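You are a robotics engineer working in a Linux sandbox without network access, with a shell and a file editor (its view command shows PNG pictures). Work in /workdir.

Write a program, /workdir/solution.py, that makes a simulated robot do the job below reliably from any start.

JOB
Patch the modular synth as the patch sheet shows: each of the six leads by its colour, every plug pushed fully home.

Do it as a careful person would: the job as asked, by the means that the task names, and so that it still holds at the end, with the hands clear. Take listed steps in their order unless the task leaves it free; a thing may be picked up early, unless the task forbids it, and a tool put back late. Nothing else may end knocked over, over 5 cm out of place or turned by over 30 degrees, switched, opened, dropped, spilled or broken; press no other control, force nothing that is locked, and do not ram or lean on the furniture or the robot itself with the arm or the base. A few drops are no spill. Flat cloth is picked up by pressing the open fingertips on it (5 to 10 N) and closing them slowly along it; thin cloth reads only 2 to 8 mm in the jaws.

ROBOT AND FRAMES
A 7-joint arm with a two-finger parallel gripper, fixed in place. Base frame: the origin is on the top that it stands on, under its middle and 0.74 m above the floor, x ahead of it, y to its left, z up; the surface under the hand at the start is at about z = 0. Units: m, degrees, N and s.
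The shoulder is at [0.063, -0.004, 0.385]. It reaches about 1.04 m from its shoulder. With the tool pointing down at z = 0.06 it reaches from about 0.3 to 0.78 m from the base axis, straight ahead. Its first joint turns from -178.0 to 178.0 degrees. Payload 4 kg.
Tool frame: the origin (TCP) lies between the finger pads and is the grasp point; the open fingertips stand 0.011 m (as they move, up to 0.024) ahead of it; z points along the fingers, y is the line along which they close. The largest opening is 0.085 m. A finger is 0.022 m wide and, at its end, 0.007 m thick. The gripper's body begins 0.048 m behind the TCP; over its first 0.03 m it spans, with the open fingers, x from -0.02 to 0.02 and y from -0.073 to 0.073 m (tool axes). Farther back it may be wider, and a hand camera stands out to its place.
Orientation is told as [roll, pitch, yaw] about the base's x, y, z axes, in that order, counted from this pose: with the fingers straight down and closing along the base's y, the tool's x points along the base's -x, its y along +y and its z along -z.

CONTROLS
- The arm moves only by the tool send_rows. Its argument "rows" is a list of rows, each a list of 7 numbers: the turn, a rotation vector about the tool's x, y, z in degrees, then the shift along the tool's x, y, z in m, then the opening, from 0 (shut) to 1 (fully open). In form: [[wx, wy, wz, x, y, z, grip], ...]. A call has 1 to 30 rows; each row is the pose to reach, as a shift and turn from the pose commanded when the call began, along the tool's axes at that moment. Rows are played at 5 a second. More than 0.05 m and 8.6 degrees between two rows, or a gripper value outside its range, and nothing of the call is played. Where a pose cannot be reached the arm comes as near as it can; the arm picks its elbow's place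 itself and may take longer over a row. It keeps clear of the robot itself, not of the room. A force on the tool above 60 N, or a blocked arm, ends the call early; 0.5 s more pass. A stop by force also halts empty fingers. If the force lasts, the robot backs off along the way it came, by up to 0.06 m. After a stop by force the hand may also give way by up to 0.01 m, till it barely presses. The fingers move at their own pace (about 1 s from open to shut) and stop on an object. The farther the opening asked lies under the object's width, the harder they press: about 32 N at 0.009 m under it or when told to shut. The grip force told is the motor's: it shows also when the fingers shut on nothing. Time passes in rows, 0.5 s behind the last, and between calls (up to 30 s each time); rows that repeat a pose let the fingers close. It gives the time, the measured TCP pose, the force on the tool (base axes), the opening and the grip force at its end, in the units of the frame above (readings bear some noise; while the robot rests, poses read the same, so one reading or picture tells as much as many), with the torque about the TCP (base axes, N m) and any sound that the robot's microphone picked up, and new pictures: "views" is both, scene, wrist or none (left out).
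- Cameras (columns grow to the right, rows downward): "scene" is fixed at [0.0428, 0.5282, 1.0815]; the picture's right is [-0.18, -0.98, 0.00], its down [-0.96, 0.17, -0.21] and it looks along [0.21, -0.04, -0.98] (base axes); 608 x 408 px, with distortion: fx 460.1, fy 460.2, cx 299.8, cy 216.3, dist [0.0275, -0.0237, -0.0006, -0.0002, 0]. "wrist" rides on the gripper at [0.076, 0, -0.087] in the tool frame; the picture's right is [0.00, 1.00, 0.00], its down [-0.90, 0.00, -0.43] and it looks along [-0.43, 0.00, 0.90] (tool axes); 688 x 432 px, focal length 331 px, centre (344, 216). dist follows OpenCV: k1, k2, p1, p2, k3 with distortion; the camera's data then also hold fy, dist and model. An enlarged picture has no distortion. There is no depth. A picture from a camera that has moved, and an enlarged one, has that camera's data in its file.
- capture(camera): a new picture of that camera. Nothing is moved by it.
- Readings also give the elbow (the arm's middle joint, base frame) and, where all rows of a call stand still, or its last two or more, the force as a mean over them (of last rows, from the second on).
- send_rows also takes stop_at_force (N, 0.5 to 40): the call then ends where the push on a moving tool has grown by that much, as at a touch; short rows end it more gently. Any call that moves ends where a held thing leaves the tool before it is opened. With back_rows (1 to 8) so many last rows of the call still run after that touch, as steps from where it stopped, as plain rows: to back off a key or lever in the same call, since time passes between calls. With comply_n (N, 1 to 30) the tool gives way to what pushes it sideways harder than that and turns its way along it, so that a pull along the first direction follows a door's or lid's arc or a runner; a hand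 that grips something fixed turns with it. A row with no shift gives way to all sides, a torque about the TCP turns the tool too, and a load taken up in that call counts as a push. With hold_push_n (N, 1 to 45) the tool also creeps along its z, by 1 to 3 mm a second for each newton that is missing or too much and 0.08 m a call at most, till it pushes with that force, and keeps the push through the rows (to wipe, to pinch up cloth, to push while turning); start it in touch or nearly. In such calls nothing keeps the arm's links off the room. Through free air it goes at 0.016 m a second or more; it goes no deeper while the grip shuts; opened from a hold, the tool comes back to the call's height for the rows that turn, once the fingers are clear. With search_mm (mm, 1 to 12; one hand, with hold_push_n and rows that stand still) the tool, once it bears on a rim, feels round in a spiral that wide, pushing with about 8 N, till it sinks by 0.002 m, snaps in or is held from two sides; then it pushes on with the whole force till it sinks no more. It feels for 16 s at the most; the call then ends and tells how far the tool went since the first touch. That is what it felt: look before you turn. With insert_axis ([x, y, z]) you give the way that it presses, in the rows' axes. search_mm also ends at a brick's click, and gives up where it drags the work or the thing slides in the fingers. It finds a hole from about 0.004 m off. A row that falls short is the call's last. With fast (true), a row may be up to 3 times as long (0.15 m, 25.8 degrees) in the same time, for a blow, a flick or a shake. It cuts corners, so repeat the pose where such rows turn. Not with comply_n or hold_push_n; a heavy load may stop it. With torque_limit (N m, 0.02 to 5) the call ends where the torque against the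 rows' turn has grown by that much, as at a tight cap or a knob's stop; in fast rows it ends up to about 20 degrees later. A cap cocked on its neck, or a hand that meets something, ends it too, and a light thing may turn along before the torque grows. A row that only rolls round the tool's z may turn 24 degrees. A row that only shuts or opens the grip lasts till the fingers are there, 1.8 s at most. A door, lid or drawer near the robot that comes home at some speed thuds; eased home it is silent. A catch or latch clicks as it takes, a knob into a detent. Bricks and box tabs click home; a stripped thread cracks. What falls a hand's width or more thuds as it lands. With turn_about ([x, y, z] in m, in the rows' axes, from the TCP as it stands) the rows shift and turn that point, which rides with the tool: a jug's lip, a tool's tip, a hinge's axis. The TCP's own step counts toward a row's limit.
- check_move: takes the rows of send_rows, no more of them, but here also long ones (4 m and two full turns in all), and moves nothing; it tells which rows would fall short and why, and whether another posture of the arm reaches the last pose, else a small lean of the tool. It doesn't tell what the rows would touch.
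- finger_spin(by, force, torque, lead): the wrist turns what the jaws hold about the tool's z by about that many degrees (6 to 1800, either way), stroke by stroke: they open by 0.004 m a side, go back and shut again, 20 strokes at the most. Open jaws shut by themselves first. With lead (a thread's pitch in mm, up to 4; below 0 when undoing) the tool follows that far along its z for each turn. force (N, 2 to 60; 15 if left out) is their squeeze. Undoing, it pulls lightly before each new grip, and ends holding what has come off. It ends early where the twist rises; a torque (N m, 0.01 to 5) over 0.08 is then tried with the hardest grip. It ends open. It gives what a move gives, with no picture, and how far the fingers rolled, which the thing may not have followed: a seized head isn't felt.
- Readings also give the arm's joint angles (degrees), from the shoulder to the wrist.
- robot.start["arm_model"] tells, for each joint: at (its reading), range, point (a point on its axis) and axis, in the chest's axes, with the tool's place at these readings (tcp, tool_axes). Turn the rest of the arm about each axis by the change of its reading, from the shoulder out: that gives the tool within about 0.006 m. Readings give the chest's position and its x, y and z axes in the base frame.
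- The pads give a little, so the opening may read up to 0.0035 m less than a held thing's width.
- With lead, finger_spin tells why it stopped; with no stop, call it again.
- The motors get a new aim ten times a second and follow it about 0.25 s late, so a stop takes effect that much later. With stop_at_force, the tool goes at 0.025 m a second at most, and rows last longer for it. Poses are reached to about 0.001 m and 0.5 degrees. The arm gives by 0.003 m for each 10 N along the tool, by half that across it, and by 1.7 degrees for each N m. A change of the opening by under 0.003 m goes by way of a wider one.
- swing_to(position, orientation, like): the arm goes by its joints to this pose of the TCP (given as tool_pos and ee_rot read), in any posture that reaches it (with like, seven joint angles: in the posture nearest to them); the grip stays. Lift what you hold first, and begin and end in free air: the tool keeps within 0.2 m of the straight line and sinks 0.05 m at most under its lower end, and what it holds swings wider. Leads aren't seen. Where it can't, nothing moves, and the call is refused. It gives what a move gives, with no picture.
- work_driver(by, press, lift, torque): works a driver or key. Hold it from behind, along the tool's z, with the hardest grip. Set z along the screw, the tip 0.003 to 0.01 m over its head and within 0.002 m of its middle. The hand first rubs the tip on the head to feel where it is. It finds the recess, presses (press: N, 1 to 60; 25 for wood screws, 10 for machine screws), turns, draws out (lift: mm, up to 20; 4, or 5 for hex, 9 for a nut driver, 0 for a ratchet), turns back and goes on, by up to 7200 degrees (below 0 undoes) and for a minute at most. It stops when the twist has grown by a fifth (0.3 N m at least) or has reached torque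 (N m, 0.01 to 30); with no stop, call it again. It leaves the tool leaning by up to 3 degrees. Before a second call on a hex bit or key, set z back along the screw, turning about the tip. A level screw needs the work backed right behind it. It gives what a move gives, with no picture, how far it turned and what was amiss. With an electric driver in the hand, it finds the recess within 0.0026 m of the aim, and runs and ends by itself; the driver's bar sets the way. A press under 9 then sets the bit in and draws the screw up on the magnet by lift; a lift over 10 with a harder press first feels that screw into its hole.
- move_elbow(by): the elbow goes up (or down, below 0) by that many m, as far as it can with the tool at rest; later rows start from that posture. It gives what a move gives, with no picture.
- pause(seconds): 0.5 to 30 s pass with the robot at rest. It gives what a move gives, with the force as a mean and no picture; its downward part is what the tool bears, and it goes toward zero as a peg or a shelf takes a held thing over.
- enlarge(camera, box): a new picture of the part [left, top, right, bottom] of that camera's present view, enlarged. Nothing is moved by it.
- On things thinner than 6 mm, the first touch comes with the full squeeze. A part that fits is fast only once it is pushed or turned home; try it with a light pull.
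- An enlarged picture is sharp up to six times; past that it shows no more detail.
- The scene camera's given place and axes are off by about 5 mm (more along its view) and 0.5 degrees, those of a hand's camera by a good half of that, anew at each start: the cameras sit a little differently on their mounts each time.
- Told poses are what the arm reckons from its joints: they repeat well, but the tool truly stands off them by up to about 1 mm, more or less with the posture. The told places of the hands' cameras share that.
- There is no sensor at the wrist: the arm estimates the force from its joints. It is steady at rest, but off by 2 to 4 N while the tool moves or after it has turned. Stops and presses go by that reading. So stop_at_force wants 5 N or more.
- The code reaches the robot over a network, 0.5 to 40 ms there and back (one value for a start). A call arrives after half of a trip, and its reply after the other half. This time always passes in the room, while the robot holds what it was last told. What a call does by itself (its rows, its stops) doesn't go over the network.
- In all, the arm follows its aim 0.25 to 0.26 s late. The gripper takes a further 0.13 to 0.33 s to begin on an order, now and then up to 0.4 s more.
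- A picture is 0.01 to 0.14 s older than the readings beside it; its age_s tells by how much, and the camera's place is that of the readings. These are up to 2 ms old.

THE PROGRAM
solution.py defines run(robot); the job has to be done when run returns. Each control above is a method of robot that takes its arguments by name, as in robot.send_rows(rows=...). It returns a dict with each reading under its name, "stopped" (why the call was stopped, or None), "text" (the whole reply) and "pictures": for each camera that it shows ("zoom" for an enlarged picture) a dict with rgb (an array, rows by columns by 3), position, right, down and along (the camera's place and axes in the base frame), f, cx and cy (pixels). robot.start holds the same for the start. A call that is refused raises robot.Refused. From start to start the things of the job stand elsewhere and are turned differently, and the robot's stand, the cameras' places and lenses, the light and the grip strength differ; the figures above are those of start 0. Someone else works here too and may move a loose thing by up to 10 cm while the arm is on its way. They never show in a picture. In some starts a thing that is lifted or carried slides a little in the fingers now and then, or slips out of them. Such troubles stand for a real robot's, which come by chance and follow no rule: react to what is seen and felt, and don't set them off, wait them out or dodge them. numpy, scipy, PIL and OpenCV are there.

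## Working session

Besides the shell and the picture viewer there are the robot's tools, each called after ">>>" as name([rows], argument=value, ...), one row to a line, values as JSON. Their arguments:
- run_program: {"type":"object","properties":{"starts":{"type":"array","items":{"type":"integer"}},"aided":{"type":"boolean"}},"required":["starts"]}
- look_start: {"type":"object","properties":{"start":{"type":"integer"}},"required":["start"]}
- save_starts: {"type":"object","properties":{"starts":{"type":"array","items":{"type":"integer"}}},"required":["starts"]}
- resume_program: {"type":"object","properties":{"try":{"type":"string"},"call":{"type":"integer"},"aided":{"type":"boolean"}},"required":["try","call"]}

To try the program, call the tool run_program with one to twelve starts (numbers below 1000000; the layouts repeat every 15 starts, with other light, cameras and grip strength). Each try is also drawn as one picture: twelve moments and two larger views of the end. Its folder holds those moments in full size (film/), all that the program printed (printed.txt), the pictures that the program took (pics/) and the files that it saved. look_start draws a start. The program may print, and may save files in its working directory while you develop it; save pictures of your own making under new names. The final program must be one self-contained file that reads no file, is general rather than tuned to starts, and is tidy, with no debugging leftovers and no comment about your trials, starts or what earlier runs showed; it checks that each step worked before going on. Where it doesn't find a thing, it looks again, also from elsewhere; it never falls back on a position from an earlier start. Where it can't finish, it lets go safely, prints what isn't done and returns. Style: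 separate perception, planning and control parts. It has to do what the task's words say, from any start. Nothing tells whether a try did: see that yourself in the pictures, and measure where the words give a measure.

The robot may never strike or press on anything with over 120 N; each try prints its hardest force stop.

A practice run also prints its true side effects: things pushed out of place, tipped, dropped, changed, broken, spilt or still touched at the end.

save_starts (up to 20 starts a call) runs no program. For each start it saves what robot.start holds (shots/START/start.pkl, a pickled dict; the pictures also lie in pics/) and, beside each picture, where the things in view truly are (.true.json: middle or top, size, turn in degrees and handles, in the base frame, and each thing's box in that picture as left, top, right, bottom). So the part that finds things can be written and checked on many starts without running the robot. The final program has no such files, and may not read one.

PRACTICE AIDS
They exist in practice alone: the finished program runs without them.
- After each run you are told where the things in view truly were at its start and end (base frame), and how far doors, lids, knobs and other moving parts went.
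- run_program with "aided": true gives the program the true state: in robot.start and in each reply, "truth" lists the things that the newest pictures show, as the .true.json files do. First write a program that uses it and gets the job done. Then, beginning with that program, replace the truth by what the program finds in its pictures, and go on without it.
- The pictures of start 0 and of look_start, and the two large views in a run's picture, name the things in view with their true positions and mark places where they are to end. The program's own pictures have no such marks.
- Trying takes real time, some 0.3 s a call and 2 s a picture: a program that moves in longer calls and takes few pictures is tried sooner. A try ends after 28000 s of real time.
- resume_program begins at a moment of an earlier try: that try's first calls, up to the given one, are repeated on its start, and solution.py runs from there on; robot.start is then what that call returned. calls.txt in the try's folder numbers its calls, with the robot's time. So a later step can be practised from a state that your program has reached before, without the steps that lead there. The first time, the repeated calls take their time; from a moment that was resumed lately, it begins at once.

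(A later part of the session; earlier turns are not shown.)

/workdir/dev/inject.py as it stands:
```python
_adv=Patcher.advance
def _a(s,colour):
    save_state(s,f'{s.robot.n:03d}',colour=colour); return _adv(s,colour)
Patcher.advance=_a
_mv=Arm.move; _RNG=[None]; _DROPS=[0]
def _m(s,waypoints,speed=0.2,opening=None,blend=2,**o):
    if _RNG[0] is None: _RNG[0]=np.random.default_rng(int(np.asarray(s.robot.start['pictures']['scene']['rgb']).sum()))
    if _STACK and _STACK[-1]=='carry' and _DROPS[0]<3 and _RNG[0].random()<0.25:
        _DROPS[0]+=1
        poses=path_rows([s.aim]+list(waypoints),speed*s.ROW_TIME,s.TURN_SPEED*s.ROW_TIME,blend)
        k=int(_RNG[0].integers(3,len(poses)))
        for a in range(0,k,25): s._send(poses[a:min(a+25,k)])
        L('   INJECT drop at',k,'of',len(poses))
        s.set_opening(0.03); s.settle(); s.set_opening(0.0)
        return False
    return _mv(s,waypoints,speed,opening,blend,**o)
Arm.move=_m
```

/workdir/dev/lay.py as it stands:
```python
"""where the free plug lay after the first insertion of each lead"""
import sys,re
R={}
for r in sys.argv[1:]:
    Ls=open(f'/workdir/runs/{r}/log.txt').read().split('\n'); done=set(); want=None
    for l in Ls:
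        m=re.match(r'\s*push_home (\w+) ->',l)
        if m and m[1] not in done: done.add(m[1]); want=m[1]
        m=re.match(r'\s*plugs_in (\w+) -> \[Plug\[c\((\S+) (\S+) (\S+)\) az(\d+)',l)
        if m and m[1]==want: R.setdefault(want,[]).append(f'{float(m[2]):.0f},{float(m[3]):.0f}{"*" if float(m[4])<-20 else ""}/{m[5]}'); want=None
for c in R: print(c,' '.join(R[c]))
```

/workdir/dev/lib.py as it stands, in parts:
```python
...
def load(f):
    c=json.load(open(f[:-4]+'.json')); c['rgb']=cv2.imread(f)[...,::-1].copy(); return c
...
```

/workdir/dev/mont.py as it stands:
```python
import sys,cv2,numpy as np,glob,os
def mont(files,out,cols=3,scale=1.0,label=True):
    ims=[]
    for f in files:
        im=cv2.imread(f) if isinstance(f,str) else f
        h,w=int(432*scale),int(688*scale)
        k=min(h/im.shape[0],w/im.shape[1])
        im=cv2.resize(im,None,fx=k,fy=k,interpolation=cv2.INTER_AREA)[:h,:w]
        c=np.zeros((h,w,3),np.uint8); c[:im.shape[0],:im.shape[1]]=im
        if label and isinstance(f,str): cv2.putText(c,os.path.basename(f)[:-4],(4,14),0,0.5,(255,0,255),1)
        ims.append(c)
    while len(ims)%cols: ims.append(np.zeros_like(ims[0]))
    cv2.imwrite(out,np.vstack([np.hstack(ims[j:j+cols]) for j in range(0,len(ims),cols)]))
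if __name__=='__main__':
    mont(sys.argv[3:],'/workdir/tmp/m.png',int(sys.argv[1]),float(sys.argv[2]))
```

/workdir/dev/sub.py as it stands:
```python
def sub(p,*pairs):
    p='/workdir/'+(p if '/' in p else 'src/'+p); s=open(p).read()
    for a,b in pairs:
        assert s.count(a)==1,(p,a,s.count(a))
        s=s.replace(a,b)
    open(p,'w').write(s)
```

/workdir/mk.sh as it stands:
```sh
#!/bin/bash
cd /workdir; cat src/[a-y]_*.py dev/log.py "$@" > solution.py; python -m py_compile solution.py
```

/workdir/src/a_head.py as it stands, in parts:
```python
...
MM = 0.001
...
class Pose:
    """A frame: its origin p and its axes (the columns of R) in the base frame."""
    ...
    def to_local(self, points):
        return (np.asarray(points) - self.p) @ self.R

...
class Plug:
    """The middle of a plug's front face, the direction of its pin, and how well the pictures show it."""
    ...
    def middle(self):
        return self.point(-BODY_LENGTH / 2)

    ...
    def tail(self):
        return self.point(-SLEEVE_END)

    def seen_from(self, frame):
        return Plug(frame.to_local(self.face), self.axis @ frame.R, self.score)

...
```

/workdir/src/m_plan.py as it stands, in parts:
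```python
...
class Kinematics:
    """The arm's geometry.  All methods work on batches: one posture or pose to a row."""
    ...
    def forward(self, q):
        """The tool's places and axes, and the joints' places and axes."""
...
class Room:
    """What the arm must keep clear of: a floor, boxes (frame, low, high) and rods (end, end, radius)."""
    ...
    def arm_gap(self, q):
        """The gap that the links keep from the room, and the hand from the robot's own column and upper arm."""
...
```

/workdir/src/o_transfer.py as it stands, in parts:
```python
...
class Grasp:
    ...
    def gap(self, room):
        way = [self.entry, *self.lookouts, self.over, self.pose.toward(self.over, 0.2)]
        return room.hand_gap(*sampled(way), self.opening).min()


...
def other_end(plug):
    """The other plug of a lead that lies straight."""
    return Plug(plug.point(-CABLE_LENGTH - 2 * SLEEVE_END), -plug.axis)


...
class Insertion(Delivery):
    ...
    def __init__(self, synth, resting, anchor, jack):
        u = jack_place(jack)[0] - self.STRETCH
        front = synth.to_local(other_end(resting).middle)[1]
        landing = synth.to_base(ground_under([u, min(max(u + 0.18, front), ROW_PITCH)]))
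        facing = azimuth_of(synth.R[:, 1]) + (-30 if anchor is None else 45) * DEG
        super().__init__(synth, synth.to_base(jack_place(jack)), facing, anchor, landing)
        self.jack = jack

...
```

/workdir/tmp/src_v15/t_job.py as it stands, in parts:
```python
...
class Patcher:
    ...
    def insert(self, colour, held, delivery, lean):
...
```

```bash
cd /workdir && grep -B14 -m1 'look_at_grip SETBACK' runs/023_start7870/log.txt | grep -vE 'pause|swing' | cut -c1-170; grep -A12 -m1 'look_at_grip purple' runs/023_start213/log.txt | grep -vE 'pause|swing' | cut -c1-170; python dev/mont.py 3 0.7 runs/023_start7870/v40[0-9].png
```

```text
      #403 enlarge
        true yellow c(-173.6 -65.9 -41.0) az2|182 dip5 
      #404 send_rows4 t=743.0 p=(-148.7 -10.2 53.4) F=[-0.6, -0.5, -2.9] w=0.0316 q=[15, 54, -32, 117, -36, 16, 124]
      #406 enlarge
        true yellow c(-173.6 -65.9 -41.0) az2|182 dip5 
       plugs_in yellow -> [Plug[c(-173.3 -66.6 -40.1) az179 dip8 s0.56]] 0.8s
      look_at_plug yellow -> Plug[c(-173.3 -66.6 -40.1) az179 dip8 s0.56] 0.8s
      plan_transfer -> Transfer[c1.5 slant30 skew10 lean135 [ 15  54 -32 118 -37  16 124]] 0.1s
      #407 send_rows7 t=747.0 p=(-156.1 -65.0 -1.0) F=[0.8, -0.8, -1.4] w=0.0244 q=[-8, 103, -58, 138, -10, -45, 116]
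      #408 send_rows10 t=749.5 p=(-153.1 -65.1 -23.6) F=[-0.9, 1.6, 6.6] w=0.0244 q=[-10, 106, -54, 136, -7, -44, 117]
   depth (-0.3 -0.4 -2.3)
      #409 send_rows1 t=751.0 p=(-152.9 -64.6 -23.4) F=[-1.1, 1.2, 5.6] w=0.0108 q=[-10, 106, -54, 136, -6, -43, 117]
      #410 send_rows4 t=752.3 p=(-153.5 -64.8 -1.3) F=[-0.6, 0.1, -0.5] w=0.0 q=[-9, 103, -57, 138, -10, -45, 116]
      look_at_grip SETBACK the jaws do not hold the yellow plug well
      look_at_grip purple -> [Held[c(-1.9 0.1 28.2) pitch31.9 yaw-0.1 s0.38], View] 1.4s
     pick purple -> Held[c(-1.9 0.1 28.2) pitch31.9 yaw-0.1 s0.38] 2.3s
      plan_lean -> 60.0000 0.1s
      #103 send_rows16 t=182.2 p=(-275.9 196.8 307.3) F=[-0.5, -1.1, -1.0] w=0.0109 q=[22, 46, -5, 46, 18, 86, -84]
      #104 send_rows15 t=185.7 p=(31.1 88.3 314.1) F=[0.3, -1.5, -2.2] w=0.0109 q=[-6, 8, -4, 104, 1, 67, -61]
      #106 send_rows16 t=191.4 p=(124.5 82.7 146.5) F=[-0.8, -1.4, -1.5] w=0.0109 q=[-31, 28, -6, 118, -10, 48, -30]
      #107 send_rows15 t=194.9 p=(261.1 55.8 49.8) F=[-1.3, -2.5, -2.3] w=0.0109 q=[-52, 49, -2, 110, -6, 52, -7]
     carry purple -> -1.0960 0.1s
      #110 enlarge
      look_at_grip purple -> [Held[c(-3.2 -0.4 28.5) pitch32.2 yaw0.2 s0.29], View] 1.4s
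```

View /workdir/tmp/m.png

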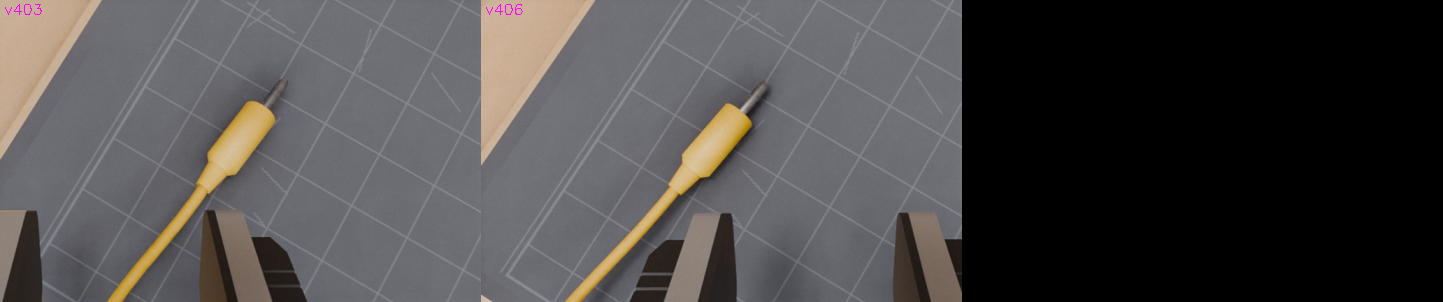

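```bash
cd /workdir && python - <<'E'
import sys; sys.path.insert(0,'dev')
from sub import sub
sub('src/o_transfer.py',
("""        front = synth.to_local(other_end(resting).middle)[1]
""","""        end = other_end(resting).seen_from(synth)
        front = end.tail[1] - 25 * MM + max((u - end.tail[0]) * end.axis[0], 0)
"""))
sub('src/o_transfer.py',("end.tail[1] - 25 * MM + max((u - end.tail[0]) * end.axis[0], 0)","end.middle[1] + max((u - end.middle[0]) * end.axis[0], 0)"))
E
cd dev && cat lib.py | head -30; cat > t_gap.py <<'E'
from lib import *
import re
def dec(x):
    if isinstance(x,tuple): return Pose(*x[1:]) if x[0]=='Pose' else Plug(*x[1:]) if x[0]=='Plug' else tuple(map(dec,x[1:]))
    if isinstance(x,dict): return {k:dec(v) for k,v in x.items()}
    if isinstance(x,list): return list(map(dec,x))
    return x
for r in sys.argv[1:]:
    d=pickle.load(open(sorted(glob.glob(f'../runs/{r}/state_*.pkl'))[0],'rb')); K=Kinematics(d['start']); room=Room(K); vars(room).update(dec(d['room']))
    T=open(f'../runs/{r}/log.txt').read(); M=re.findall(r'#(\d+) .*F=(\[.*?\]).* q=(\[.*?\])',T); q=np.radians([eval(m[2]) for m in M]); F=np.linalg.norm([eval(m[1]) for m in M],axis=1)
    g=room.arm_gap(q); k=np.argmin(g); J=K.forward(q)[2]; share=np.linspace(0,1,6)[:,None]
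    links=np.concatenate([J[:,3:4]+share*(J[:,5:6]-J[:,3:4]),J[:,3:4]+.75*share*(J[:,1:2]-J[:,3:4])],1); g2=room.gap(links).min(1)-.06
    print(r,'gap',round(g[k]*1000),'#'+M[k][0],'links',round(g2.min()*1000),'#'+M[np.argmin(g2)][0],'elbow z',J[:,3,2].min().round(2),'Fmax',F.max().round(1),'#'+M[np.argmax(F)][0],'short',len(re.findall('short|blocked|REFUSED',T)))
E
python t_gap.py $(cd ../runs; ls -d 018* 019* 023*)
```

```text
import glob,json,pickle,time,sys,os
for f in sorted(glob.glob('/workdir/src/[a-y]_*.py')): exec(compile(open(f).read(),f,'exec'))
np.set_printoptions(precision=4,suppress=True,linewidth=170)
from mont import mont
def load(f):
    c=json.load(open(f[:-4]+'.json')); c['rgb']=cv2.imread(f)[...,::-1].copy(); return c
def bgr(v): return np.ascontiguousarray((v.rgb[...,::-1]*255).astype(np.uint8))
def poly(im,v,P,col=(0,255,0),closed=False): cv2.polylines(im,[(v.project(np.array(P,float))*16).clip(-1e6,1e6).astype(np.int32)],closed,col,1,cv2.LINE_AA,4)
CAMERA=Pose(np.array([0.0757,0,-0.0873]),Rotation.from_matrix(np.array([[0,1,0],[-.9032,0,-.4293],[-.4293,0,.9032]]).T).as_matrix())
def wview(f,mount=np.zeros(6),w=0.02):
    v=View(load(f),np.array(mount)); R=v.told.R@CAMERA.R.T; v.tool=Pose(v.told.p-R@CAMERA.p,R)
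    if w is not None: v.mask_fingers(v.tool,w)
    return v
def drawplug(im,v,p,col=(255,0,255)):
    side=unit(np.cross(p.axis,p.face-v.camera.p))
    pts=[(14,0),(0,0),(0,5.5),(-23,5.5),(-25,3.5),(-32,2.7),(-32,-2.7),(-25,-3.5),(-23,-5.5),(0,-5.5),(0,0)]
    poly(im,v,[p.point(a*MM)+side*r*MM for a,r in pts],col)
def lview(f,mount=None):
    d=pickle.load(open(f[:-4]+'.pkl','rb')); p=dict(d['pic'],rgb=cv2.imread(f[:-4]+'.png')[...,::-1].copy())
    v=View(p,d['mount'] if mount is None else mount); v.mask_fingers(Pose(*d['tool']),d['width']); v.d=d; v.S=Pose(*d['synth']); return v
def true_plugs(v,colour):
    out=[]
    for t in v.d['truth'] or []:
        if t['name']==colour+' patch plug':
            az,dip=(t['yaw']+90)*DEG,(90-t.get('tilt',0))*DEG
            out.append([Plug(np.array(t['centre'])+0.009*a,a) for a in (heading(az,-dip),-heading(az,-dip))])
    return out
018_start107 gap 22 #298 links 22 #298 elbow z 0.39 Fmax 9.6 #25 short 0
018_start109 gap 24 #82 links 24 #82 elbow z 0.27 Fmax 8.8 #264 short 0
018_start112 gap 27 #180 links 27 #180 elbow z 0.37 Fmax 6.2 #367 short 0
018_start113 gap 10 #1 links 10 #1 elbow z 0.36 Fmax 5.9 #163 short 0
018_start115 gap 21 #86 links 21 #86 elbow z 0.38 Fmax 6.6 #85 short 0
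018_start117 gap 24 #186 links 24 #186 elbow z 0.34 Fmax 9.6 #35 short 0
018_start118 gap 24 #181 links 24 #181 elbow z 0.27 Fmax 8.1 #116 short 0
018_start119 gap 16 #1 links 16 #1 elbow z 0.37 Fmax 8.2 #108 short 0
019_start1204 gap 21 #33 links 21 #33 elbow z 0.32 Fmax 7.3 #34 short 0
019_start208 gap 24 #156 links 24 #156 elbow z 0.24 Fmax 7.8 #527 short 0
019_start212 gap 18 #11 links 18 #11 elbow z 0.25 Fmax 7.9 #39 short 0
019_start213 gap 63 #25 links 63 #25 elbow z 0.33 Fmax 9.7 #231 short 0
019_start2315 gap 24 #432 links 24 #432 elbow z 0.4 Fmax 10.3 #271 short 0
019_start3426 gap 22 #366 links 22 #366 elbow z 0.37 Fmax 8.4 #235 short 0
019_start4537 gap 27 #35 links 27 #35 elbow z 0.37 Fmax 9.1 #86 short 0
019_start5648 gap 21 #259 links 21 #259 elbow z 0.37 Fmax 8.7 #187 short 0
023_start208 gap 24 #204 links 24 #204 elbow z 0.27 Fmax 7.4 #368 short 0
023_start213 gap 65 #25 links 65 #25 elbow z 0.33 Fmax 6.5 #74 short 0
023_start2315 gap 30 #32 links 30 #32 elbow z 0.34 Fmax 11.8 #292 short 0
023_start3426 gap 33 #148 links 33 #148 elbow z 0.37 Fmax 6.8 #265 short 0
023_start6762 gap 27 #208 links 27 #208 elbow z 0.32 Fmax 6.0 #365 short 0
023_start7870 gap 21 #137 links 21 #137 elbow z 0.23 Fmax 6.9 #408 short 0
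```

```bash
cd /workdir && sed -i 's/random()<0.25/random()<0.14/' dev/inject.py && ./mk.sh dev/inject.py
```

```text
(no output)
```

>>> run_program(starts=[300,301,305,309,311,314], aided=true)

```text
start 300: the program ran to its end; ended at 857 s after 481 calls; force stops 0; side effects: none; picture: runs/024_start300/film.png
truly, at the start (base frame, m): yellow patch lead middle [0.293, 0.401, 0.012]; yellow patch plug middle [0.161, 0.417, 0.014], turned -97.0 degrees; yellow patch plug middle [0.425, 0.384, 0.014], turned -97.0 degrees; green patch lead middle [0.298, 0.44, 0.012]; green patch plug middle [0.166, 0.457, 0.014], turned -97.0 degrees; green patch plug middle [0.43, 0.424, 0.014], turned -97.0 degrees; red patch lead middle [0.303, 0.48, 0.012]; red patch plug middle [0.171, 0.497, 0.014], turned -97.0 degrees; red patch plug middle [0.435, 0.464, 0.014], turned -97.0 degrees; blue patch lead middle [0.308, 0.52, 0.012]; blue patch plug middle [0.176, 0.536, 0.014], turned -97.0 degrees; blue patch plug middle [0.44, 0.503, 0.014], turned -97.0 degrees; orange patch lead middle [0.313, 0.56, 0.012]; orange patch plug middle [0.181, 0.576, 0.014], turned -97.0 degrees; orange patch plug middle [0.445, 0.543, 0.014], turned -97.0 degrees; purple patch lead middle [0.318, 0.599, 0.012]
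truly, at the end (base frame, m): yellow patch lead middle [0.302, 0.245, 0.096]; yellow patch plug middle [0.273, 0.303, 0.064], turned 23.0 degrees; yellow patch plug middle [0.312, 0.246, 0.064], turned 78.0 degrees; green patch lead middle [0.272, 0.238, 0.129]; green patch plug middle [0.272, 0.275, 0.064], turned 147.0 degrees; green patch plug middle [0.312, 0.19, 0.064], turned -110.0 degrees; red patch lead middle [0.268, 0.181, 0.125]; red patch plug middle [0.272, 0.219, 0.064], turned 143.0 degrees; red patch plug middle [0.311, 0.134, 0.064], turned -64.0 degrees; blue patch lead middle [0.271, 0.16, 0.091]; blue patch plug middle [0.272, 0.191, 0.064], turned -127.0 degrees; blue patch plug middle [0.311, 0.107, 0.064], turned -66.0 degrees; orange patch lead middle [0.266, 0.092, 0.127]; orange patch plug middle [0.271, 0.107, 0.064], turned 148.0 degrees; orange patch plug middle [0.311, 0.078, 0.064], turned -108.0 degrees; purple patch lead middle [0.272, 0.107, 0.126]
Trying again: the blue plug slipped on its way.
Trying again: the blue plug slipped on its way.
Trying again: the yellow plug slipped on its way.
All six leads are patched.

start 301: the program ran to its end; ended at 1060 s after 603 calls; force stops 0; side effects: none; picture: runs/024_start301/film.png
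truly, at the start (base frame, m): yellow patch lead middle [0.322, 0.339, 0.012]; yellow patch plug middle [0.189, 0.338, 0.014], turned -90.0 degrees; yellow patch plug middle [0.455, 0.34, 0.014], turned -90.0 degrees; green patch lead middle [0.322, 0.379, 0.012]; green patch plug middle [0.188, 0.378, 0.014], turned -90.0 degrees; green patch plug middle [0.454, 0.38, 0.014], turned -90.0 degrees; red patch lead middle [0.321, 0.419, 0.012]; red patch plug middle [0.188, 0.418, 0.014], turned -90.0 degrees; red patch plug middle [0.454, 0.42, 0.014], turned -90.0 degrees; blue patch lead middle [0.321, 0.459, 0.012]; blue patch plug middle [0.188, 0.458, 0.014], turned -90.0 degrees; blue patch plug middle [0.454, 0.46, 0.014], turned -90.0 degrees; orange patch lead middle [0.321, 0.499, 0.012]; orange patch plug middle [0.188, 0.498, 0.014], turned -90.0 degrees; orange patch plug middle [0.454, 0.5, 0.014], turned -90.0 degrees; purple patch lead middle [0.32, 0.539, 0.012]
truly, at the end (base frame, m): yellow patch lead middle [0.28, 0.176, 0.122]; yellow patch plug middle [0.324, 0.156, 0.064], turned -175.0 degrees; yellow patch plug middle [0.286, 0.213, 0.064], turned -66.0 degrees; green patch lead middle [0.279, 0.143, 0.126]; green patch plug middle [0.285, 0.185, 0.064], turned 149.0 degrees; green patch plug middle [0.322, 0.1, 0.064], turned -95.0 degrees; red patch lead middle [0.278, 0.09, 0.124]; red patch plug middle [0.283, 0.129, 0.064], turned 138.0 degrees; red patch plug middle [0.321, 0.044, 0.064], turned -65.0 degrees; blue patch lead middle [0.278, 0.071, 0.097]; blue patch plug middle [0.282, 0.101, 0.064], turned 146.0 degrees; blue patch plug middle [0.32, 0.016, 0.064], turned -67.0 degrees; orange patch lead middle [0.265, -0.01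, 0.103]; orange patch plug middle [0.279, 0.017, 0.064], turned 143.0 degrees; orange patch plug middle [0.319, -0.012, 0.064], turned -106.0 degrees; purple patch lead middle [0.28, 0.024, 0.092]
Trying again: the orange plug slipped on its way.
Trying again: the purple plug slipped on its way.
Trying again: the purple plug slipped on its way.
Trying again: the blue plug slipped on its way.
All six leads are patched.

start 305: the program ran to its end; ended at 6137 s after 3705 calls; force stops 0; side effects: none; picture: runs/024_start305/film.png
truly, at the start (base frame, m): yellow patch lead middle [0.322, 0.367, 0.012]; yellow patch plug middle [0.189, 0.373, 0.014], turned -92.0 degrees; yellow patch plug middle [0.454, 0.361, 0.014], turned -93.0 degrees; green patch lead middle [0.323, 0.407, 0.012]; green patch plug middle [0.191, 0.413, 0.014], turned -92.0 degrees; green patch plug middle [0.456, 0.401, 0.014], turned -93.0 degrees; red patch lead middle [0.325, 0.447, 0.012]; red patch plug middle [0.192, 0.453, 0.014], turned -92.0 degrees; red patch plug middle [0.458, 0.441, 0.014], turned -93.0 degrees; blue patch lead middle [0.327, 0.487, 0.012]; blue patch plug middle [0.194, 0.493, 0.014], turned -92.0 degrees; blue patch plug middle [0.46, 0.481, 0.014], turned -93.0 degrees; orange patch lead middle [0.329, 0.527, 0.012]; orange patch plug middle [0.196, 0.533, 0.014], turned -92.0 degrees; orange patch plug middle [0.461, 0.521, 0.014], turned -93.0 degrees; purple patch lead middle [0.33, 0.567, 0.012]
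truly, at the end (base frame, m): green patch lead middle [0.292, 0.152, 0.079]; red patch lead middle [0.381, 0.474, 0.014]; red patch plug middle [0.286, 0.467, 0.015], turned -21.0 degrees; red patch plug middle [0.453, 0.446, 0.015], turned 125.0 degrees; blue patch lead middle [0.387, 0.52, 0.022]; blue patch plug middle [0.457, 0.482, 0.017], turned 80.0 degrees; blue patch plug middle [0.281, 0.523, 0.017], turned 144.0 degrees; orange patch lead middle [0.343, 0.093, 0.067]; orange patch plug middle [0.335, 0.006, 0.061], turned 63.0 degrees; purple patch lead middle [0.321, 0.11, 0.062]; purple patch plug middle [0.34, 0.126, 0.061], turned 73.0 degrees; patch lead board middle [0.326, 0.467, 0.005], turned -92.0 degrees
 a move was stopped (stopped in row 4: the held thing left the tool; the commanded pose is now the measured one).
Trying again: the blue plug needs another posture.
Trying again: the jaws do not hold the blue plug well.
Trying again: the blue plug needs another posture.
Trying again: the jaws do not hold the blue plug well.
Trying again: no blue plug was found within reach.
Trying again: the red plug slipped on its way.
Trying again: the jaws do not hold the red plug well.
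Trying again: the jaws do not hold the red plug well.
Trying again: the jaws do not hold the red plug well.
Trying again: the red plug slipped on its way.
Trying again: a move was stopped (stopped in row 3: the held thing left the tool; the commanded pose is now the measured one).
Trying again: the orange plug is not where it was.
Trying again: the orange plug needs another posture.
Trying again: the jaws missed the purple plug.
Trying again: the jaws missed the purple plug.
Trying again: no purple plug was found within reach.
Trying again: the jaws missed the purple plug.
Trying again: the jaws missed the purple plug.
Trying again: no purple plug was found within reach.
Trying again: the jaws missed the purple plug.
Trying again: the jaws do not hold the purple plug well.
Trying again: the blue plug did not go home.
Trying again: the blue plug did not go home.
Trying again: the jaws do not hold the red plug well.
Trying again: the red plug slipped on its way.
Trying again: the jaws do not hold the red plug well.
Trying again: the jaws missed the red plug.
Trying again: the jaws do not hold the red plug well.
Trying again: no green plug was found within reach.
Trying again: no green plug was found within reach.
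Trying again: no green plug was found within reach.
Trying again: no green plug was found within reach.
Trying again: the jaws do not hold the green plug well.
Trying again: the green plug is not where it was.
Trying again: the jaws missed the green plug.
Trying again: no green plug was found within reach.
Trying again: the jaws missed the yellow plug.
Trying again: the jaws do not hold the yellow plug well.
Trying again: no yellow plug was found within reach.
Trying again: no yellow plug was found within reach.
Trying again: the jaws do not hold the yellow plug well.
Trying again: the jaws do not hold the yellow plug well.
Trying again: the yellow plug is not where it was.
Trying again: no yellow plug was found within reach.
Not patched: yellow, green, red, blue, orange, purple.

start 309: the program ran to its end; ended at 953 s after 549 calls; force stops 0; side effects: none; picture: runs/024_start309/film.png
truly, at the start (base frame, m): yellow patch lead middle [0.491, -0.286, 0.012]; yellow patch plug middle [0.452, -0.159, 0.014], turned -163.0 degrees; yellow patch plug middle [0.529, -0.413, 0.014], turned -163.0 degrees; green patch lead middle [0.529, -0.274, 0.012]; green patch plug middle [0.49, -0.147, 0.014], turned -163.0 degrees; green patch plug middle [0.567, -0.402, 0.014], turned -163.0 degrees; red patch lead middle [0.567, -0.263, 0.012]; red patch plug middle [0.529, -0.136, 0.014], turned -163.0 degrees; red patch plug middle [0.606, -0.39, 0.014], turned -163.0 degrees; blue patch lead middle [0.606, -0.251, 0.012]; blue patch plug middle [0.567, -0.124, 0.014], turned -163.0 degrees; blue patch plug middle [0.644, -0.378, 0.014], turned -163.0 degrees; orange patch lead middle [0.644, -0.24, 0.012]; orange patch plug middle [0.605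, -0.112, 0.014], turned -163.0 degrees; orange patch plug middle [0.682, -0.367, 0.014], turned -163.0 degrees; purple patch lead middle [0.682, -0.228, 0.012]
truly, at the end (base frame, m): yellow patch lead middle [0.322, -0.192, 0.121]; yellow patch plug middle [0.306, -0.237, 0.064], turned 101.0 degrees; yellow patch plug middle [0.361, -0.197, 0.064], turned -152.0 degrees; green patch lead middle [0.302, -0.196, 0.121]; green patch plug middle [0.249, -0.238, 0.064], turned 49.0 degrees; green patch plug middle [0.333, -0.197, 0.064], turned 103.0 degrees; red patch lead middle [0.241, -0.192, 0.12]; red patch plug middle [0.277, -0.197, 0.064], turned 56.0 degrees; red patch plug middle [0.193, -0.238, 0.064], turned -154.0 degrees; blue patch lead middle [0.215, -0.196, 0.097]; blue patch plug middle [0.165, -0.238, 0.064], turned -109.0 degrees; blue patch plug middle [0.249, -0.197, 0.064], turned 54.0 degrees; orange patch lead middle [0.149, -0.193, 0.128]; orange patch plug middle [0.165, -0.198, 0.064], turned 72.0 degrees; orange patch plug middle [0.137, -0.238, 0.064], turned 165.0 degrees; purple patch lead middle [0.164, -0.198, 0.126]
Trying again: the orange plug slipped on its way.
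Trying again: the blue plug slipped on its way.
Trying again: the green plug slipped on its way.
Trying again: the green plug was held up on its way.
All six leads are patched.

start 311: the program ran to its end; ended at 939 s after 522 calls; force stops 0; side effects: none; picture: runs/024_start311/film.png
truly, at the start (base frame, m): yellow patch lead middle [0.337, 0.275, 0.012]; yellow patch plug middle [0.204, 0.266, 0.014], turned -86.0 degrees; yellow patch plug middle [0.47, 0.283, 0.014], turned -86.0 degrees; green patch lead middle [0.334, 0.315, 0.012]; green patch plug middle [0.202, 0.306, 0.014], turned -86.0 degrees; green patch plug middle [0.467, 0.323, 0.014], turned -86.0 degrees; red patch lead middle [0.332, 0.355, 0.012]; red patch plug middle [0.199, 0.346, 0.014], turned -86.0 degrees; red patch plug middle [0.464, 0.363, 0.014], turned -86.0 degrees; blue patch lead middle [0.329, 0.395, 0.012]; blue patch plug middle [0.196, 0.386, 0.014], turned -86.0 degrees; blue patch plug middle [0.462, 0.403, 0.014], turned -86.0 degrees; orange patch lead middle [0.327, 0.435, 0.012]; orange patch plug middle [0.194, 0.426, 0.014], turned -86.0 degrees; orange patch plug middle [0.459, 0.443, 0.014], turned -86.0 degrees; purple patch lead middle [0.324, 0.474, 0.012]
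truly, at the end (base frame, m): yellow patch lead middle [0.269, 0.142, 0.117]; yellow patch plug middle [0.316, 0.125, 0.064], turned 178.0 degrees; yellow patch plug middle [0.275, 0.18, 0.064], turned -63.0 degrees; green patch lead middle [0.297, 0.127, 0.116]; green patch plug middle [0.276, 0.152, 0.064], turned 141.0 degrees; green patch plug middle [0.317, 0.069, 0.064], turned 138.0 degrees; red patch lead middle [0.275, 0.057, 0.126]; red patch plug middle [0.277, 0.096, 0.064], turned 144.0 degrees; red patch plug middle [0.319, 0.013, 0.064], turned -64.0 degrees; blue patch lead middle [0.279, 0.045, 0.12]; blue patch plug middle [0.277, 0.068, 0.064], turned 103.0 degrees; blue patch plug middle [0.319, -0.015, 0.064], turned -63.0 degrees; orange patch lead middle [0.275, -0.032, 0.129]; orange patch plug middle [0.279, -0.016, 0.064], turned 164.0 degrees; orange patch plug middle [0.32, -0.043, 0.064], turned -105.0 degrees; purple patch lead middle [0.281, -0.014, 0.127]
Trying again: the orange plug slipped on its way.
Trying again: the blue plug slipped on its way.
Trying again: the green plug slipped on its way.
All six leads are patched.

start 314: the program ran to its end; ended at 842 s after 471 calls; force stops 0; side effects: none; picture: runs/024_start314/film.png
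truly, at the start (base frame, m): yellow patch lead middle [0.256, 0.397, 0.012]; yellow patch plug middle [0.124, 0.388, 0.014], turned -86.0 degrees; yellow patch plug middle [0.389, 0.405, 0.014], turned -87.0 degrees; green patch lead middle [0.254, 0.436, 0.012]; green patch plug middle [0.121, 0.428, 0.014], turned -86.0 degrees; green patch plug middle [0.387, 0.445, 0.014], turned -87.0 degrees; red patch lead middle [0.251, 0.476, 0.012]; red patch plug middle [0.119, 0.468, 0.014], turned -86.0 degrees; red patch plug middle [0.384, 0.484, 0.014], turned -87.0 degrees; blue patch lead middle [0.249, 0.516, 0.012]; blue patch plug middle [0.116, 0.508, 0.014], turned -86.0 degrees; blue patch plug middle [0.382, 0.524, 0.014], turned -87.0 degrees; orange patch lead middle [0.247, 0.556, 0.012]; orange patch plug middle [0.114, 0.548, 0.014], turned -86.0 degrees; orange patch plug middle [0.379, 0.564, 0.014], turned -87.0 degrees; purple patch lead middle [0.244, 0.596, 0.012]
truly, at the end (base frame, m): yellow patch lead middle [0.233, 0.258, 0.12]; yellow patch plug middle [0.271, 0.249, 0.064], turned 170.0 degrees; yellow patch plug middle [0.235, 0.307, 0.064], turned -68.0 degrees; green patch lead middle [0.227, 0.243, 0.12]; green patch plug middle [0.268, 0.193, 0.064], turned -180.0 degrees; green patch plug middle [0.233, 0.279, 0.064], turned -144.0 degrees; red patch lead middle [0.222, 0.184, 0.124]; red patch plug middle [0.23, 0.223, 0.064], turned 140.0 degrees; red patch plug middle [0.265, 0.137, 0.064], turned -67.0 degrees; blue patch lead middle [0.223, 0.166, 0.091]; blue patch plug middle [0.228, 0.195, 0.064], turned 145.0 degrees; blue patch plug middle [0.263, 0.109, 0.064], turned -69.0 degrees; orange patch lead middle [0.216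, 0.098, 0.127]; orange patch plug middle [0.223, 0.112, 0.064], turned 148.0 degrees; orange patch plug middle [0.261, 0.081, 0.064], turned -111.0 degrees; purple patch lead middle [0.223, 0.111, 0.126]
Trying again: the green plug slipped on its way.
Trying again: the green plug slipped on its way.
All six leads are patched.
```

```bash
cd /workdir && python dev/lay.py $(cd runs; ls -d 024*); python dev/brief.py $(cd runs; ls -d 024*) | grep -vE '^#[0-9]+ T3\.[0-7]/.* P$' | cut -c1-220
```

```text
orange 16,39/162 12,38/163 31,14/220 15,40/165 14,40/162 14,30/168
purple 43,14/172 38,76/170 44,22/166 43,23/171 44,24/170 44,23/170
blue -4,36/152 -4,13/162 -3,28/150 20,46/103 -39,29/180 -6,29/156
red -44,15*/180 -44,15*/181 141,32/194 -44,14*/180 -42,6*/187 -43,9/185
green -92,32*/175 -78,35*/165 -87,41*/178 -82,35*/200 -88,78*/174 -73,29*/202
yellow -167,-53*/152 -172,-65*/181 -158,5*/166 -178,-44*/171 -173,-66*/180 -174,-63*/176
=== 024_start300

#106 T2.1/30/10 purple (42 13 4) az173 dip14 s0.44  T1.2/30/20 h40,-0,.26 h40,-1,.34 P h39,-0,.34 P
#143 T1.5/30/0 blue (-203 163 -41) az83 dip-1 s0.51  T1.4/30/0 h29,0,.36 h33,0,.36 P h33,0,.38 P
#174 T3.1/30/30 T0.3/80/0 blue (-3 35 5) az153 dip1 s0.51  T2.2/30/30 h31,2,.28 !INJECT drop at 14 of 17 SETBACK: the blue plug slipped on its way
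#202 T2.8/30/-20 blue (19 39 8) az116 dip17 s0.50  T2.5/30/-20 h33,-0,.40 !INJECT drop at 7 of 15 SETBACK: the blue plug slipped on its way
#377 T2.0/30/-10 yellow (-83 149 -41) az83 dip0 s0.56  T1.7/30/-10 h31,-4,.34 !INJECT drop at 15 of 23 !heard: thud, thud SETBACK: the yellow plug slipped on its way
picks 15 inspect min score 0.24 max z 1.5
=== 024_start301

#49 T2.0/30/10 orange (12 38 4) az163 dip-1 s0.41  T1.2/30/10 h30,1,.30 !INJECT drop at 13 of 17 SETBACK: the orange plug slipped on its way
#116 T0.8/30/0 purple (-331 159 -41) az92 dip2 s0.46  T0.6/30/0 h33,-1,.31 !INJECT drop at 29 of 31 SETBACK: the purple plug slipped on its way
#147 Tnone T0.5/80/0 purple (259 41 9) az88 dip23 s0.34  T0.4/80/0 h82,-0,.28
#175 T1.0/30/0 purple (-333 156 -40) az125 dip-0 s0.47  T0.9/30/0 h30,-0,.34 h32,-0,.24 P
#206 Tnone Tnone T0.9/30/120 purple (252 40 8) az237 dip87 s0.23  T1.1/30/140 !heard: pop h29,-0,.22 !INJECT drop at 6 of 31 !heard: thud SETBACK: the purple plug slipped on its way
#257 Tnone T5.7/43/40 purple (82 109 4) az225 dip5 s0.35  T6.6/43/40 h25,15,.23 h28,2,.30 P
#290 T4.2/38/30 purple (55 39 5) az146 dip1 s0.37  T2.2/30/30 h33,3,.37 h33,3,.29 P !nosnap
#327 T1.6/30/0 blue (-251 161 -40) az92 dip0 s0.39  T1.6/30/0 h31,-0,.33 !#342  in row 9: the held thing left the tool; the commanded pose is now the measured one SETBACK: the blue plug slipped on its way
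#554 T1.9/30/0 yellow (-173 -65 -41) az181 dip4 s0.51  T1.9/30/0 h34,-0,.35 h34,-0,.25 P
picks 18 inspect min score 0.2 max z -0.5
=== 024_start305

#24 T1.0/30/0 orange (-212 273 -40) az74 dip-0 s0.49  T0.5/30/0 h31,0,.36 !INJECT drop at 13 of 31 !heard: thud SETBACK: the orange plug slipped on its way
#46 Tnone T3.1/30/-10 orange (-42 -6 -17) az204 dip36 s0.49  T2.2/34/-10 h33,-2,.31 h43,0,.36 P
#197 T4.3/43/20 T1.6/90/10 blue (-3 28 4) az153 dip1 s0.46  T2.2/30/30 h32,0,.44 h32,-0,.35 P
#229 T1.7/30/0 red (-136 251 -40) az74 dip-1 s0.57  T1.5/30/0 h30,0,.37 !INJECT drop at 9 of 31 !heard: thud SETBACK: the red plug slipped on its way
#288 T0.7/30/0 SETBACK: the red plug is not where it was
#310 T2.3/30/110 red (168 39 9) az8 dip87 s0.26  T1.9/30/0 SETBACK: the jaws do not hold the red plug well
#346 T2.2/30/110 red (167 39 8) az217 dip87 s0.27  T2.0/30/150 !heard: pop h32,-1,.17 !heard: pop, pop !INJECT drop at 23 of 31 SETBACK: the red plug slipped on its way
#389 T3.9/38/20 red (99 76 13) az157 dip33 s0.52  T3.8/43/10 SETBACK: the jaws missed the red plug
#409 Tnone Tnone Tnone T2.4/50/-20 red (99 75 13) az157 dip32 s0.52  T1.5/60/-10 SETBACK: the jaws missed the red plug
#441 T4.0/30/90 red (-36 30 -30) az83 dip42 s0.57  Tnone SETBACK: the red plug needs another posture
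#549 T2.0/30/-10 yellow (-59 229 -40) az74 dip3 s0.41  T1.6/30/-10 h33,-0,.30 h33,-0,.37 Pblind !nosnap !nosnap !nosnap SETBACK: the yellow plug did not go home
#585 T1.9/30/140 yellow (0 1 11) az66 dip86 s0.37  T1.4/30/20 h27,0,.36 h28,0,.30 P h27,0,.33 P h27,0,.26 P h27,0,.30 P h27,0,.25 P h27,0,.30 P h27,-0,.28 P h27,0,.25 P h27,0,.29
#661 T1.3/30/0 yellow (-64 235 -38) az17 dip13 s0.49  T1.2/30/0 h33,-0,.29 h33,-0,.33 P !nosnap
#697 Tnone T0.3/80/0 yellow (-158 4 -40) az166 dip1 s0.58  T0.2/80/0 h78,-0,.29
#724 T4.0/43/-10 yellow (-176 19 -41) az170 dip4 s0.52  T2.1/34/20 h40,-0,.28 h40,-0,.36 P
#772 Tnone Tnone Tnone Tnone Tnone Tnone T4.9/30/70 blue (-31 53 -29) az98 dip50 s0.53  T5.0/30/80 h30,4,.38 h33,3,.35 P
#839 T2.8/30/-40 blue (-17 25 12) az221 dip37 s0.56  T0.9/30/-10 h34,0,.40 h35,2,.23 P h30,0,.27 P h32,-0,.30 P h32,-0,.29 P h30,-0,.29 P h31,0,.22 P h35,-2,.21 P h34,-0,.26 P h33,-0,.32
#911 Tnone Tnone Tnone Tnone T2.4/30/110 blue (196 39 9) az194 dip90 s0.25  T2.1/30/170 !#946  in row 4: the held thing left the tool; the commanded pose is now the measured one SETBACK: a move was stopped (stopped in ro
#949 T3.1/30/40 blue (22 15 6) az206 dip16 s0.40  Tnone SETBACK: the blue plug needs another posture
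#965 Tnone Tnone Tnone Tnone Tnone Tnone T2.3/30/110 blue (196 39 9) az191 dip89 s0.26  T1.9/30/180 !heard: pop h27,0,.25 !heard: pop, pop, pop, pop h24,1,.19 P SETBACK: the jaws do not hold the blue plug well
#1014 T5.5/38/-50 blue (179 33 12) az97 dip30 s0.37  Tnone SETBACK: the blue plug needs another posture
#1028 T7.3/43/-50 blue (177 32 10) az102 dip38 s0.38  T5.4/34/-50 SETBACK: the jaws do not hold the blue plug well
#1044 SETBACK: no blue plug was found within reach
#1106 Tnone Tnone T3.0/30/40 red (-35 6 -35) az134 dip58 s0.47  T2.5/30/30 h34,1,.27 !#1129  in row 14: the held thing left the tool; the commanded pose is now the measured one SETBACK: the red plug slipped on its way
#1132 Tnone T0.4/80/0 red (151 37 7) az95 dip16 s0.52  T0.5/80/0 h80,-0,.26
#1159 T0.6/30/0 red (-134 252 -38) az78 dip17 s0.52  T0.5/30/0 h31,-0,.33 h27,1,.31 Pblind h26,1,.30 Pblind h26,1,.28 Pblind h26,1,.28 Pblind h27,1,.28 Pblind h27,0,.27 Pblind h27,0,.27 Pblind h27,1,.32 Pblind h26,1,.29
#1233 T0.4/30/0 red (-146 251 -38) az51 dip17 s0.55  T0.4/30/0 h31,-0,.38 SETBACK: the jaws do not hold the red plug well
#1262 T5.0/43/-40 red (170 44 4) az31 dip1 s0.45  T3.9/38/-40 SETBACK: the jaws do not hold the red plug well
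#1282 T3.8/43/0 red (177 51 4) az30 dip2 s0.42  T3.2/38/10 SETBACK: the jaws do not hold the red plug well
#1305 T2.6/38/-10 red (183 57 3) az35 dip1 s0.44  T2.6/38/-10 h38,1,.24 SETBACK: the red plug slipped on its way
#1333 T0.8/30/0 red (-196 -32 -40) az214 dip-0 s0.60  T0.7/30/0 h29,1,.41 h32,-1,.37 Pblind h33,-0,.25 Pblind h32,-0,.28 Pblind h31,-0,.27 Pblind h33,-0,.30 Pblind h32,-0,.29 Pblind h34,-0,.31 Pblind h31,-0,.30 Pblind h3
#1459 Tnone Tnone Tnone Tnone T2.1/100/0 T1.2/80/-10 orange (275 149 -3) az98 dip18 s0.22  T0.6/80/-10 !#1486  in row 3: the held thing left the tool; the commanded pose is now the measured one SETBACK: a move was stoppe
#1488 T4.6/43/10 Tnone SETBACK: the orange plug is not where it was
#1503 Tnone T2.2/80/30 orange (295 25 0) az282 dip-8 s0.22  Tnone SETBACK: the orange plug needs another posture
#1539 Tnone Tnone Tnone Tnone Tnone Tnone T2.2/38/-10 orange (114 0 11) az241 dip2 s0.46  T1.1/30/-10 h30,-10,.20 h32,-10,.23 Pblind h30,-7,.19 Pblind h32,-7,.24 Pblind h32,-6,.27 Pblind h32,-5,.30 Pblind h32,-4,.27 Pbli
#1645 T0.6/30/0 orange (-207 273 -38) az92 dip16 s0.49  T0.5/30/0 h32,0,.35 h37,1,.30 Pblind h39,0,.31 Pblind h37,0,.33 Pblind h38,0,.30 Pblind h37,-0,.30 Pblind h36,0,.29 Pblind h38,0,.31 Pblind h37,0,.28 Pblind h37,0,.
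#1721 T0.8/30/0 orange (-217 273 -40) az110 dip1 s0.53  T0.7/30/0 h32,0,.32 h34,0,.28 Pblind h33,-0,.31 Pblind h33,0,.29 Pblind h33,0,.28 Pblind h33,0,.30 Pblind h33,0,.29 Pblind h32,0,.33 Pblind h33,0,.28 Pblind h32,0,.
#1796 T0.7/30/0 orange (-230 264 -40) az88 dip0 s0.51  T0.6/30/0 h31,4,.30 h31,3,.30 Pblind h32,2,.25 Pblind h30,2,.28 Pblind h31,3,.26 Pblind h31,2,.31 Pblind h31,2,.27 Pblind h31,2,.28 Pblind h31,2,.30 Pblind h31,1,.27
#1872 T0.5/30/0 orange (-220 264 -37) az91 dip16 s0.45  T0.6/30/-10 h50,-7,.29 h49,-3,.46 Pblind h48,-3,.38 Pblind h50,-3,.40 Pblind h48,-3,.40 Pblind h50,-2,.39 Pblind h50,-1,.44 Pblind h56,-0,.41 Pblind h56,-0,.36 Pbli
#1941 T4.1/30/30 purple (44 23 8) az148 dip15 s0.42  T3.0/30/30 SETBACK: the jaws missed the purple plug
#1983 T3.6/30/30 purple (44 25 6) az147 dip13 s0.46  T3.2/30/40 SETBACK: the jaws missed the purple plug
#2002 SETBACK: no purple plug was found within reach
#2067 T3.7/30/30 purple (44 26 6) az147 dip11 s0.43  T3.1/30/30 SETBACK: the jaws missed the purple plug
#2086 T3.6/30/30 purple (46 31 6) az144 dip12 s0.43  T3.2/30/40 SETBACK: the jaws missed the purple plug
#2106 SETBACK: no purple plug was found within reach
#2171 T3.7/30/30 purple (47 31 6) az143 dip11 s0.41  T3.3/30/40 SETBACK: the jaws missed the purple plug
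#2190 T3.6/30/30 purple (48 37 6) az141 dip13 s0.43  T3.3/30/40 SETBACK: the jaws do not hold the purple plug well
#2212 T5.6/34/-40 blue (179 17 7) az85 dip-9 s0.45  T6.5/38/-40 h32,-6,.19 h31,-3,.35 Pblind !nosnap !nosnap SETBACK: the blue plug did not go home
#2254 T2.3/30/-10 blue (183 29 7) az49 dip12 s0.47  T2.4/30/-20 h44,-1,.22 h43,-1,.27 P h43,-1,.28 P h44,-1,.27 P h43,-1,.31 P h28,-1,.21 P !nosnap !nosnap !nosnap SETBACK: the blue plug did not go home
#2313 T2.6/30/-20 blue (178 37 4) az57 dip3 s0.53  T2.6/30/-20 h40,-17,.26 nolean nolean
#2335 T2.3/30/-10 blue (172 25 8) az47 dip15 s0.47  T2.3/30/-20 h35,-4,.24 h35,-1,.24 P h36,-1,.28 P h37,-0,.24 P h38,-2,.23 P h37,-0,.25 P h37,-0,.25 P h41,-1,.21 P h37,0,.31 P h37,-1,.22
#2414 T0.8/30/0 blue (-183 250 -37) az80 dip16 s0.50  T0.6/30/0 h34,0,.32 h32,0,.24 P h32,0,.24 P h32,0,.28 P h33,0,.23 P h34,0,.25 P h30,0,.23 P h31,0,.25 P h31,-0,.28 P h35,-0,.22
#2489 T0.8/30/0 blue (-183 247 -38) az82 dip16 s0.50  T0.6/30/0 h34,0,.32 h35,0,.26 P h40,0,.23 P h34,0,.22 P h31,-0,.24 P h31,-0,.28 P h31,0,.26 P h31,0,.28 P h33,0,.27 P h32,0,.21
#2564 T0.8/30/0 blue (-179 258 -39) az81 dip16 s0.48  T0.5/30/0 h45,0,.35 h44,0,.37 P h43,0,.35 P h60,3,.29 P !nosnap h48,0,.23 P h44,-0,.27 P h59,1,.34 P h40,4,.25 P h45,0,.32 P h60,4,.25
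#2640 T0.8/30/0 blue (-182 254 -37) az90 dip17 s0.51  T0.6/30/0 h43,2,.36 h41,0,.37 P h44,1,.39 P h55,0,.28 P h62,0,.30
#2690 T0.9/30/0 red (-122 242 -37) az92 dip14 s0.52  T0.6/30/0 h36,-1,.32 h45,-1,.28 P h44,-0,.29 P h43,-0,.31 P h40,0,.33 P h42,-0,.37 P h41,0,.34 P h41,0,.37 P h42,0,.39 P h42,0,.36
#2764 T0.9/30/0 red (-137 250 -41) az95 dip1 s0.56  T0.8/30/0 h32,-2,.34 h42,-10,.31 P !#2793  in row 10: the held thing left the tool; the commanded pose is now the measured one !nosnap SETBACK: the jaws do not hold the
#2795 T2.0/30/-20 red (153 22 7) az47 dip17 s0.50  T1.8/30/-20 h44,-3,.27 h20,-1,.24 P h17,0,.27 P h23,-0,.29 P h19,-0,.28 P h23,-0,.26 P h19,-0,.28 P h23,0,.28 P h18,-0,.27 P h19,0,.30
#2869 T0.8/30/0 red (-147 243 -38) az87 dip16 s0.52  T0.6/30/0 h37,-1,.32 !#2892  in row 14: the held thing left the tool; the commanded pose is now the measured one SETBACK: the red plug slipped on its way
#2895 Tnone T3.6/110/0 red (141 31 25) az81 dip-25 s0.43  T3.9/110/0 SETBACK: the jaws do not hold the red plug well
#2917 T4.9/43/-20 red (137 23 17) az64 dip-14 s0.58  T4.2/38/-20 SETBACK: the jaws missed the red plug
#2935 T3.9/34/-30 red (144 27 5) az78 dip3 s0.41  T3.4/30/-30 h31,-9,.23 SETBACK: the jaws do not hold the red plug well
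#2965 T3.4/30/-30 red (153 32 5) az70 dip3 s0.43  T3.0/30/-20 h37,-1,.25 h37,-2,.33 Pblind !nosnap h53,-0,.27 Pblind h52,-0,.28 Pblind h54,8,.18 Pblind h48,-0,.30 Pblind h49,-0,.29 Pblind h61,-2,.19 Pblind h52,-0,.25 Pbl
#3040 SETBACK: no green plug was found within reach
#3101 SETBACK: no green plug was found within reach
#3162 SETBACK: no green plug was found within reach
#3223 SETBACK: no green plug was found within reach
#3282 T0.9/30/150 green (53 6 8) az282 dip89 s0.33  T0.3/30/140 SETBACK: the jaws do not hold the green plug well
#3303 Tnone T3.8/110/70 SETBACK: the green plug is not where it was
#3324 T0.8/30/-30 green (52 6 9) az57 dip88 s0.32  T0.3/30/0 SETBACK: the jaws missed the green plug
#3343 SETBACK: no green plug was found within reach
#3409 T0.5/30/-10 yellow (25 2 8) az349 dip89 s0.36  T0.3/30/70 SETBACK: the jaws missed the yellow plug
#3427 T0.5/30/-130 yellow (24 2 9) az245 dip87 s0.36  T0.4/30/180 SETBACK: the jaws do not hold the yellow plug well
#3447 SETBACK: no yellow plug was found within reach
#3513 Tnone Tnone SETBACK: no yellow plug was found within reach
#3580 T0.4/30/20 yellow (25 2 9) az69 dip87 s0.37  T0.3/30/-10 SETBACK: the jaws do not hold the yellow plug well
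#3601 T0.4/30/-70 yellow (21 0 9) az234 dip89 s0.37  T0.3/30/-170 SETBACK: the jaws do not hold the yellow plug well
#3621 T0.9/30/-10 SETBACK: the yellow plug is not where it was
#3641 SETBACK: no yellow plug was found within reach
picks 86 inspect min score 0.0 max z 13.5
=== 024_start309

#49 T2.0/30/10 orange (14 40 5) az165 dip1 s0.55  T1.5/30/20 h36,4,.24 !INJECT drop at 6 of 18 SETBACK: the orange plug slipped on its way
#170 T1.4/30/0 blue (-280 184 -39) az107 dip1 s0.53  T1.3/30/0 h31,1,.40 !#189  in row 15: the held thing left the tool; the commanded pose is now the measured one SETBACK: the blue plug slipped on its way
#192 Tnone Tnone Tnone Tnone Tnone Tnone Tnone Tnone T2.6/30/10 blue (-29 39 8) az179 dip3 s0.62  T1.8/30/10 h32,0,.35 h33,0,.37 P
#354 T0.6/30/0 green (-203 207 -40) az106 dip-1 s0.47  T0.5/30/0 h30,-0,.37 !INJECT drop at 15 of 25 !heard: thud, thud SETBACK: the green plug slipped on its way
#408 T0.7/30/0 green (-82 35 -34) az199 dip26 s0.60  T0.2/30/0 h29,0,.32 !INJECT drop at 12 of 13 SETBACK: the green plug was held up on its way
picks 16 inspect min score 0.28 max z 0.5
=== 024_start311

#24 T1.0/30/0 orange (-258 188 -41) az93 dip1 s0.52  T0.7/30/0 h31,-0,.35 h31,-0,.25 P
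#50 T2.1/30/0 orange (13 40 5) az162 dip0 s0.46  T1.1/30/10 h33,1,.30 !INJECT drop at 7 of 17 SETBACK: the orange plug slipped on its way
#167 T1.8/30/0 blue (-217 190 -41) az94 dip-0 s0.52  T1.5/30/0 h32,1,.37 !INJECT drop at 4 of 25 SETBACK: the blue plug slipped on its way
#190 T1.5/30/0 blue (-218 190 -40) az92 dip1 s0.50  T1.5/30/0 h31,-0,.35 h31,-0,.32 P h25,0,.28 P h24,1,.33 P h25,1,.30 P
#326 T1.1/30/0 green (-138 193 -40) az93 dip-0 s0.48  T0.9/30/0 h30,0,.31 !INJECT drop at 31 of 32 SETBACK: the green plug slipped on its way
#351 Tnone T0.6/80/0 green (121 40 12) az91 dip26 s0.42  T0.5/80/0 h79,-0,.27
#378 T1.2/30/-10 green (-134 194 -40) az109 dip0 s0.48  T1.2/30/-10 h30,-2,.34 h32,-1,.25 P
picks 16 inspect min score 0.23 max z 1.0
=== 024_start314

#251 T1.0/30/0 green (-143 146 -38) az97 dip2 s0.47  T0.7/30/0 h33,0,.31 !INJECT drop at 21 of 23 !heard: thud SETBACK: the green plug slipped on its way
#273 T7.5/43/40 T0.9/80/0 green (-135 38 -40) az204 dip-2 s0.51  T0.4/80/0 h78,-0,.24
#302 T0.9/30/-10 green (-146 145 -39) az98 dip11 s0.48  T0.6/30/-10 h34,0,.31 !INJECT drop at 5 of 22 SETBACK: the green plug slipped on its way
picks 15 inspect min score 0.19 max z 1.0
```

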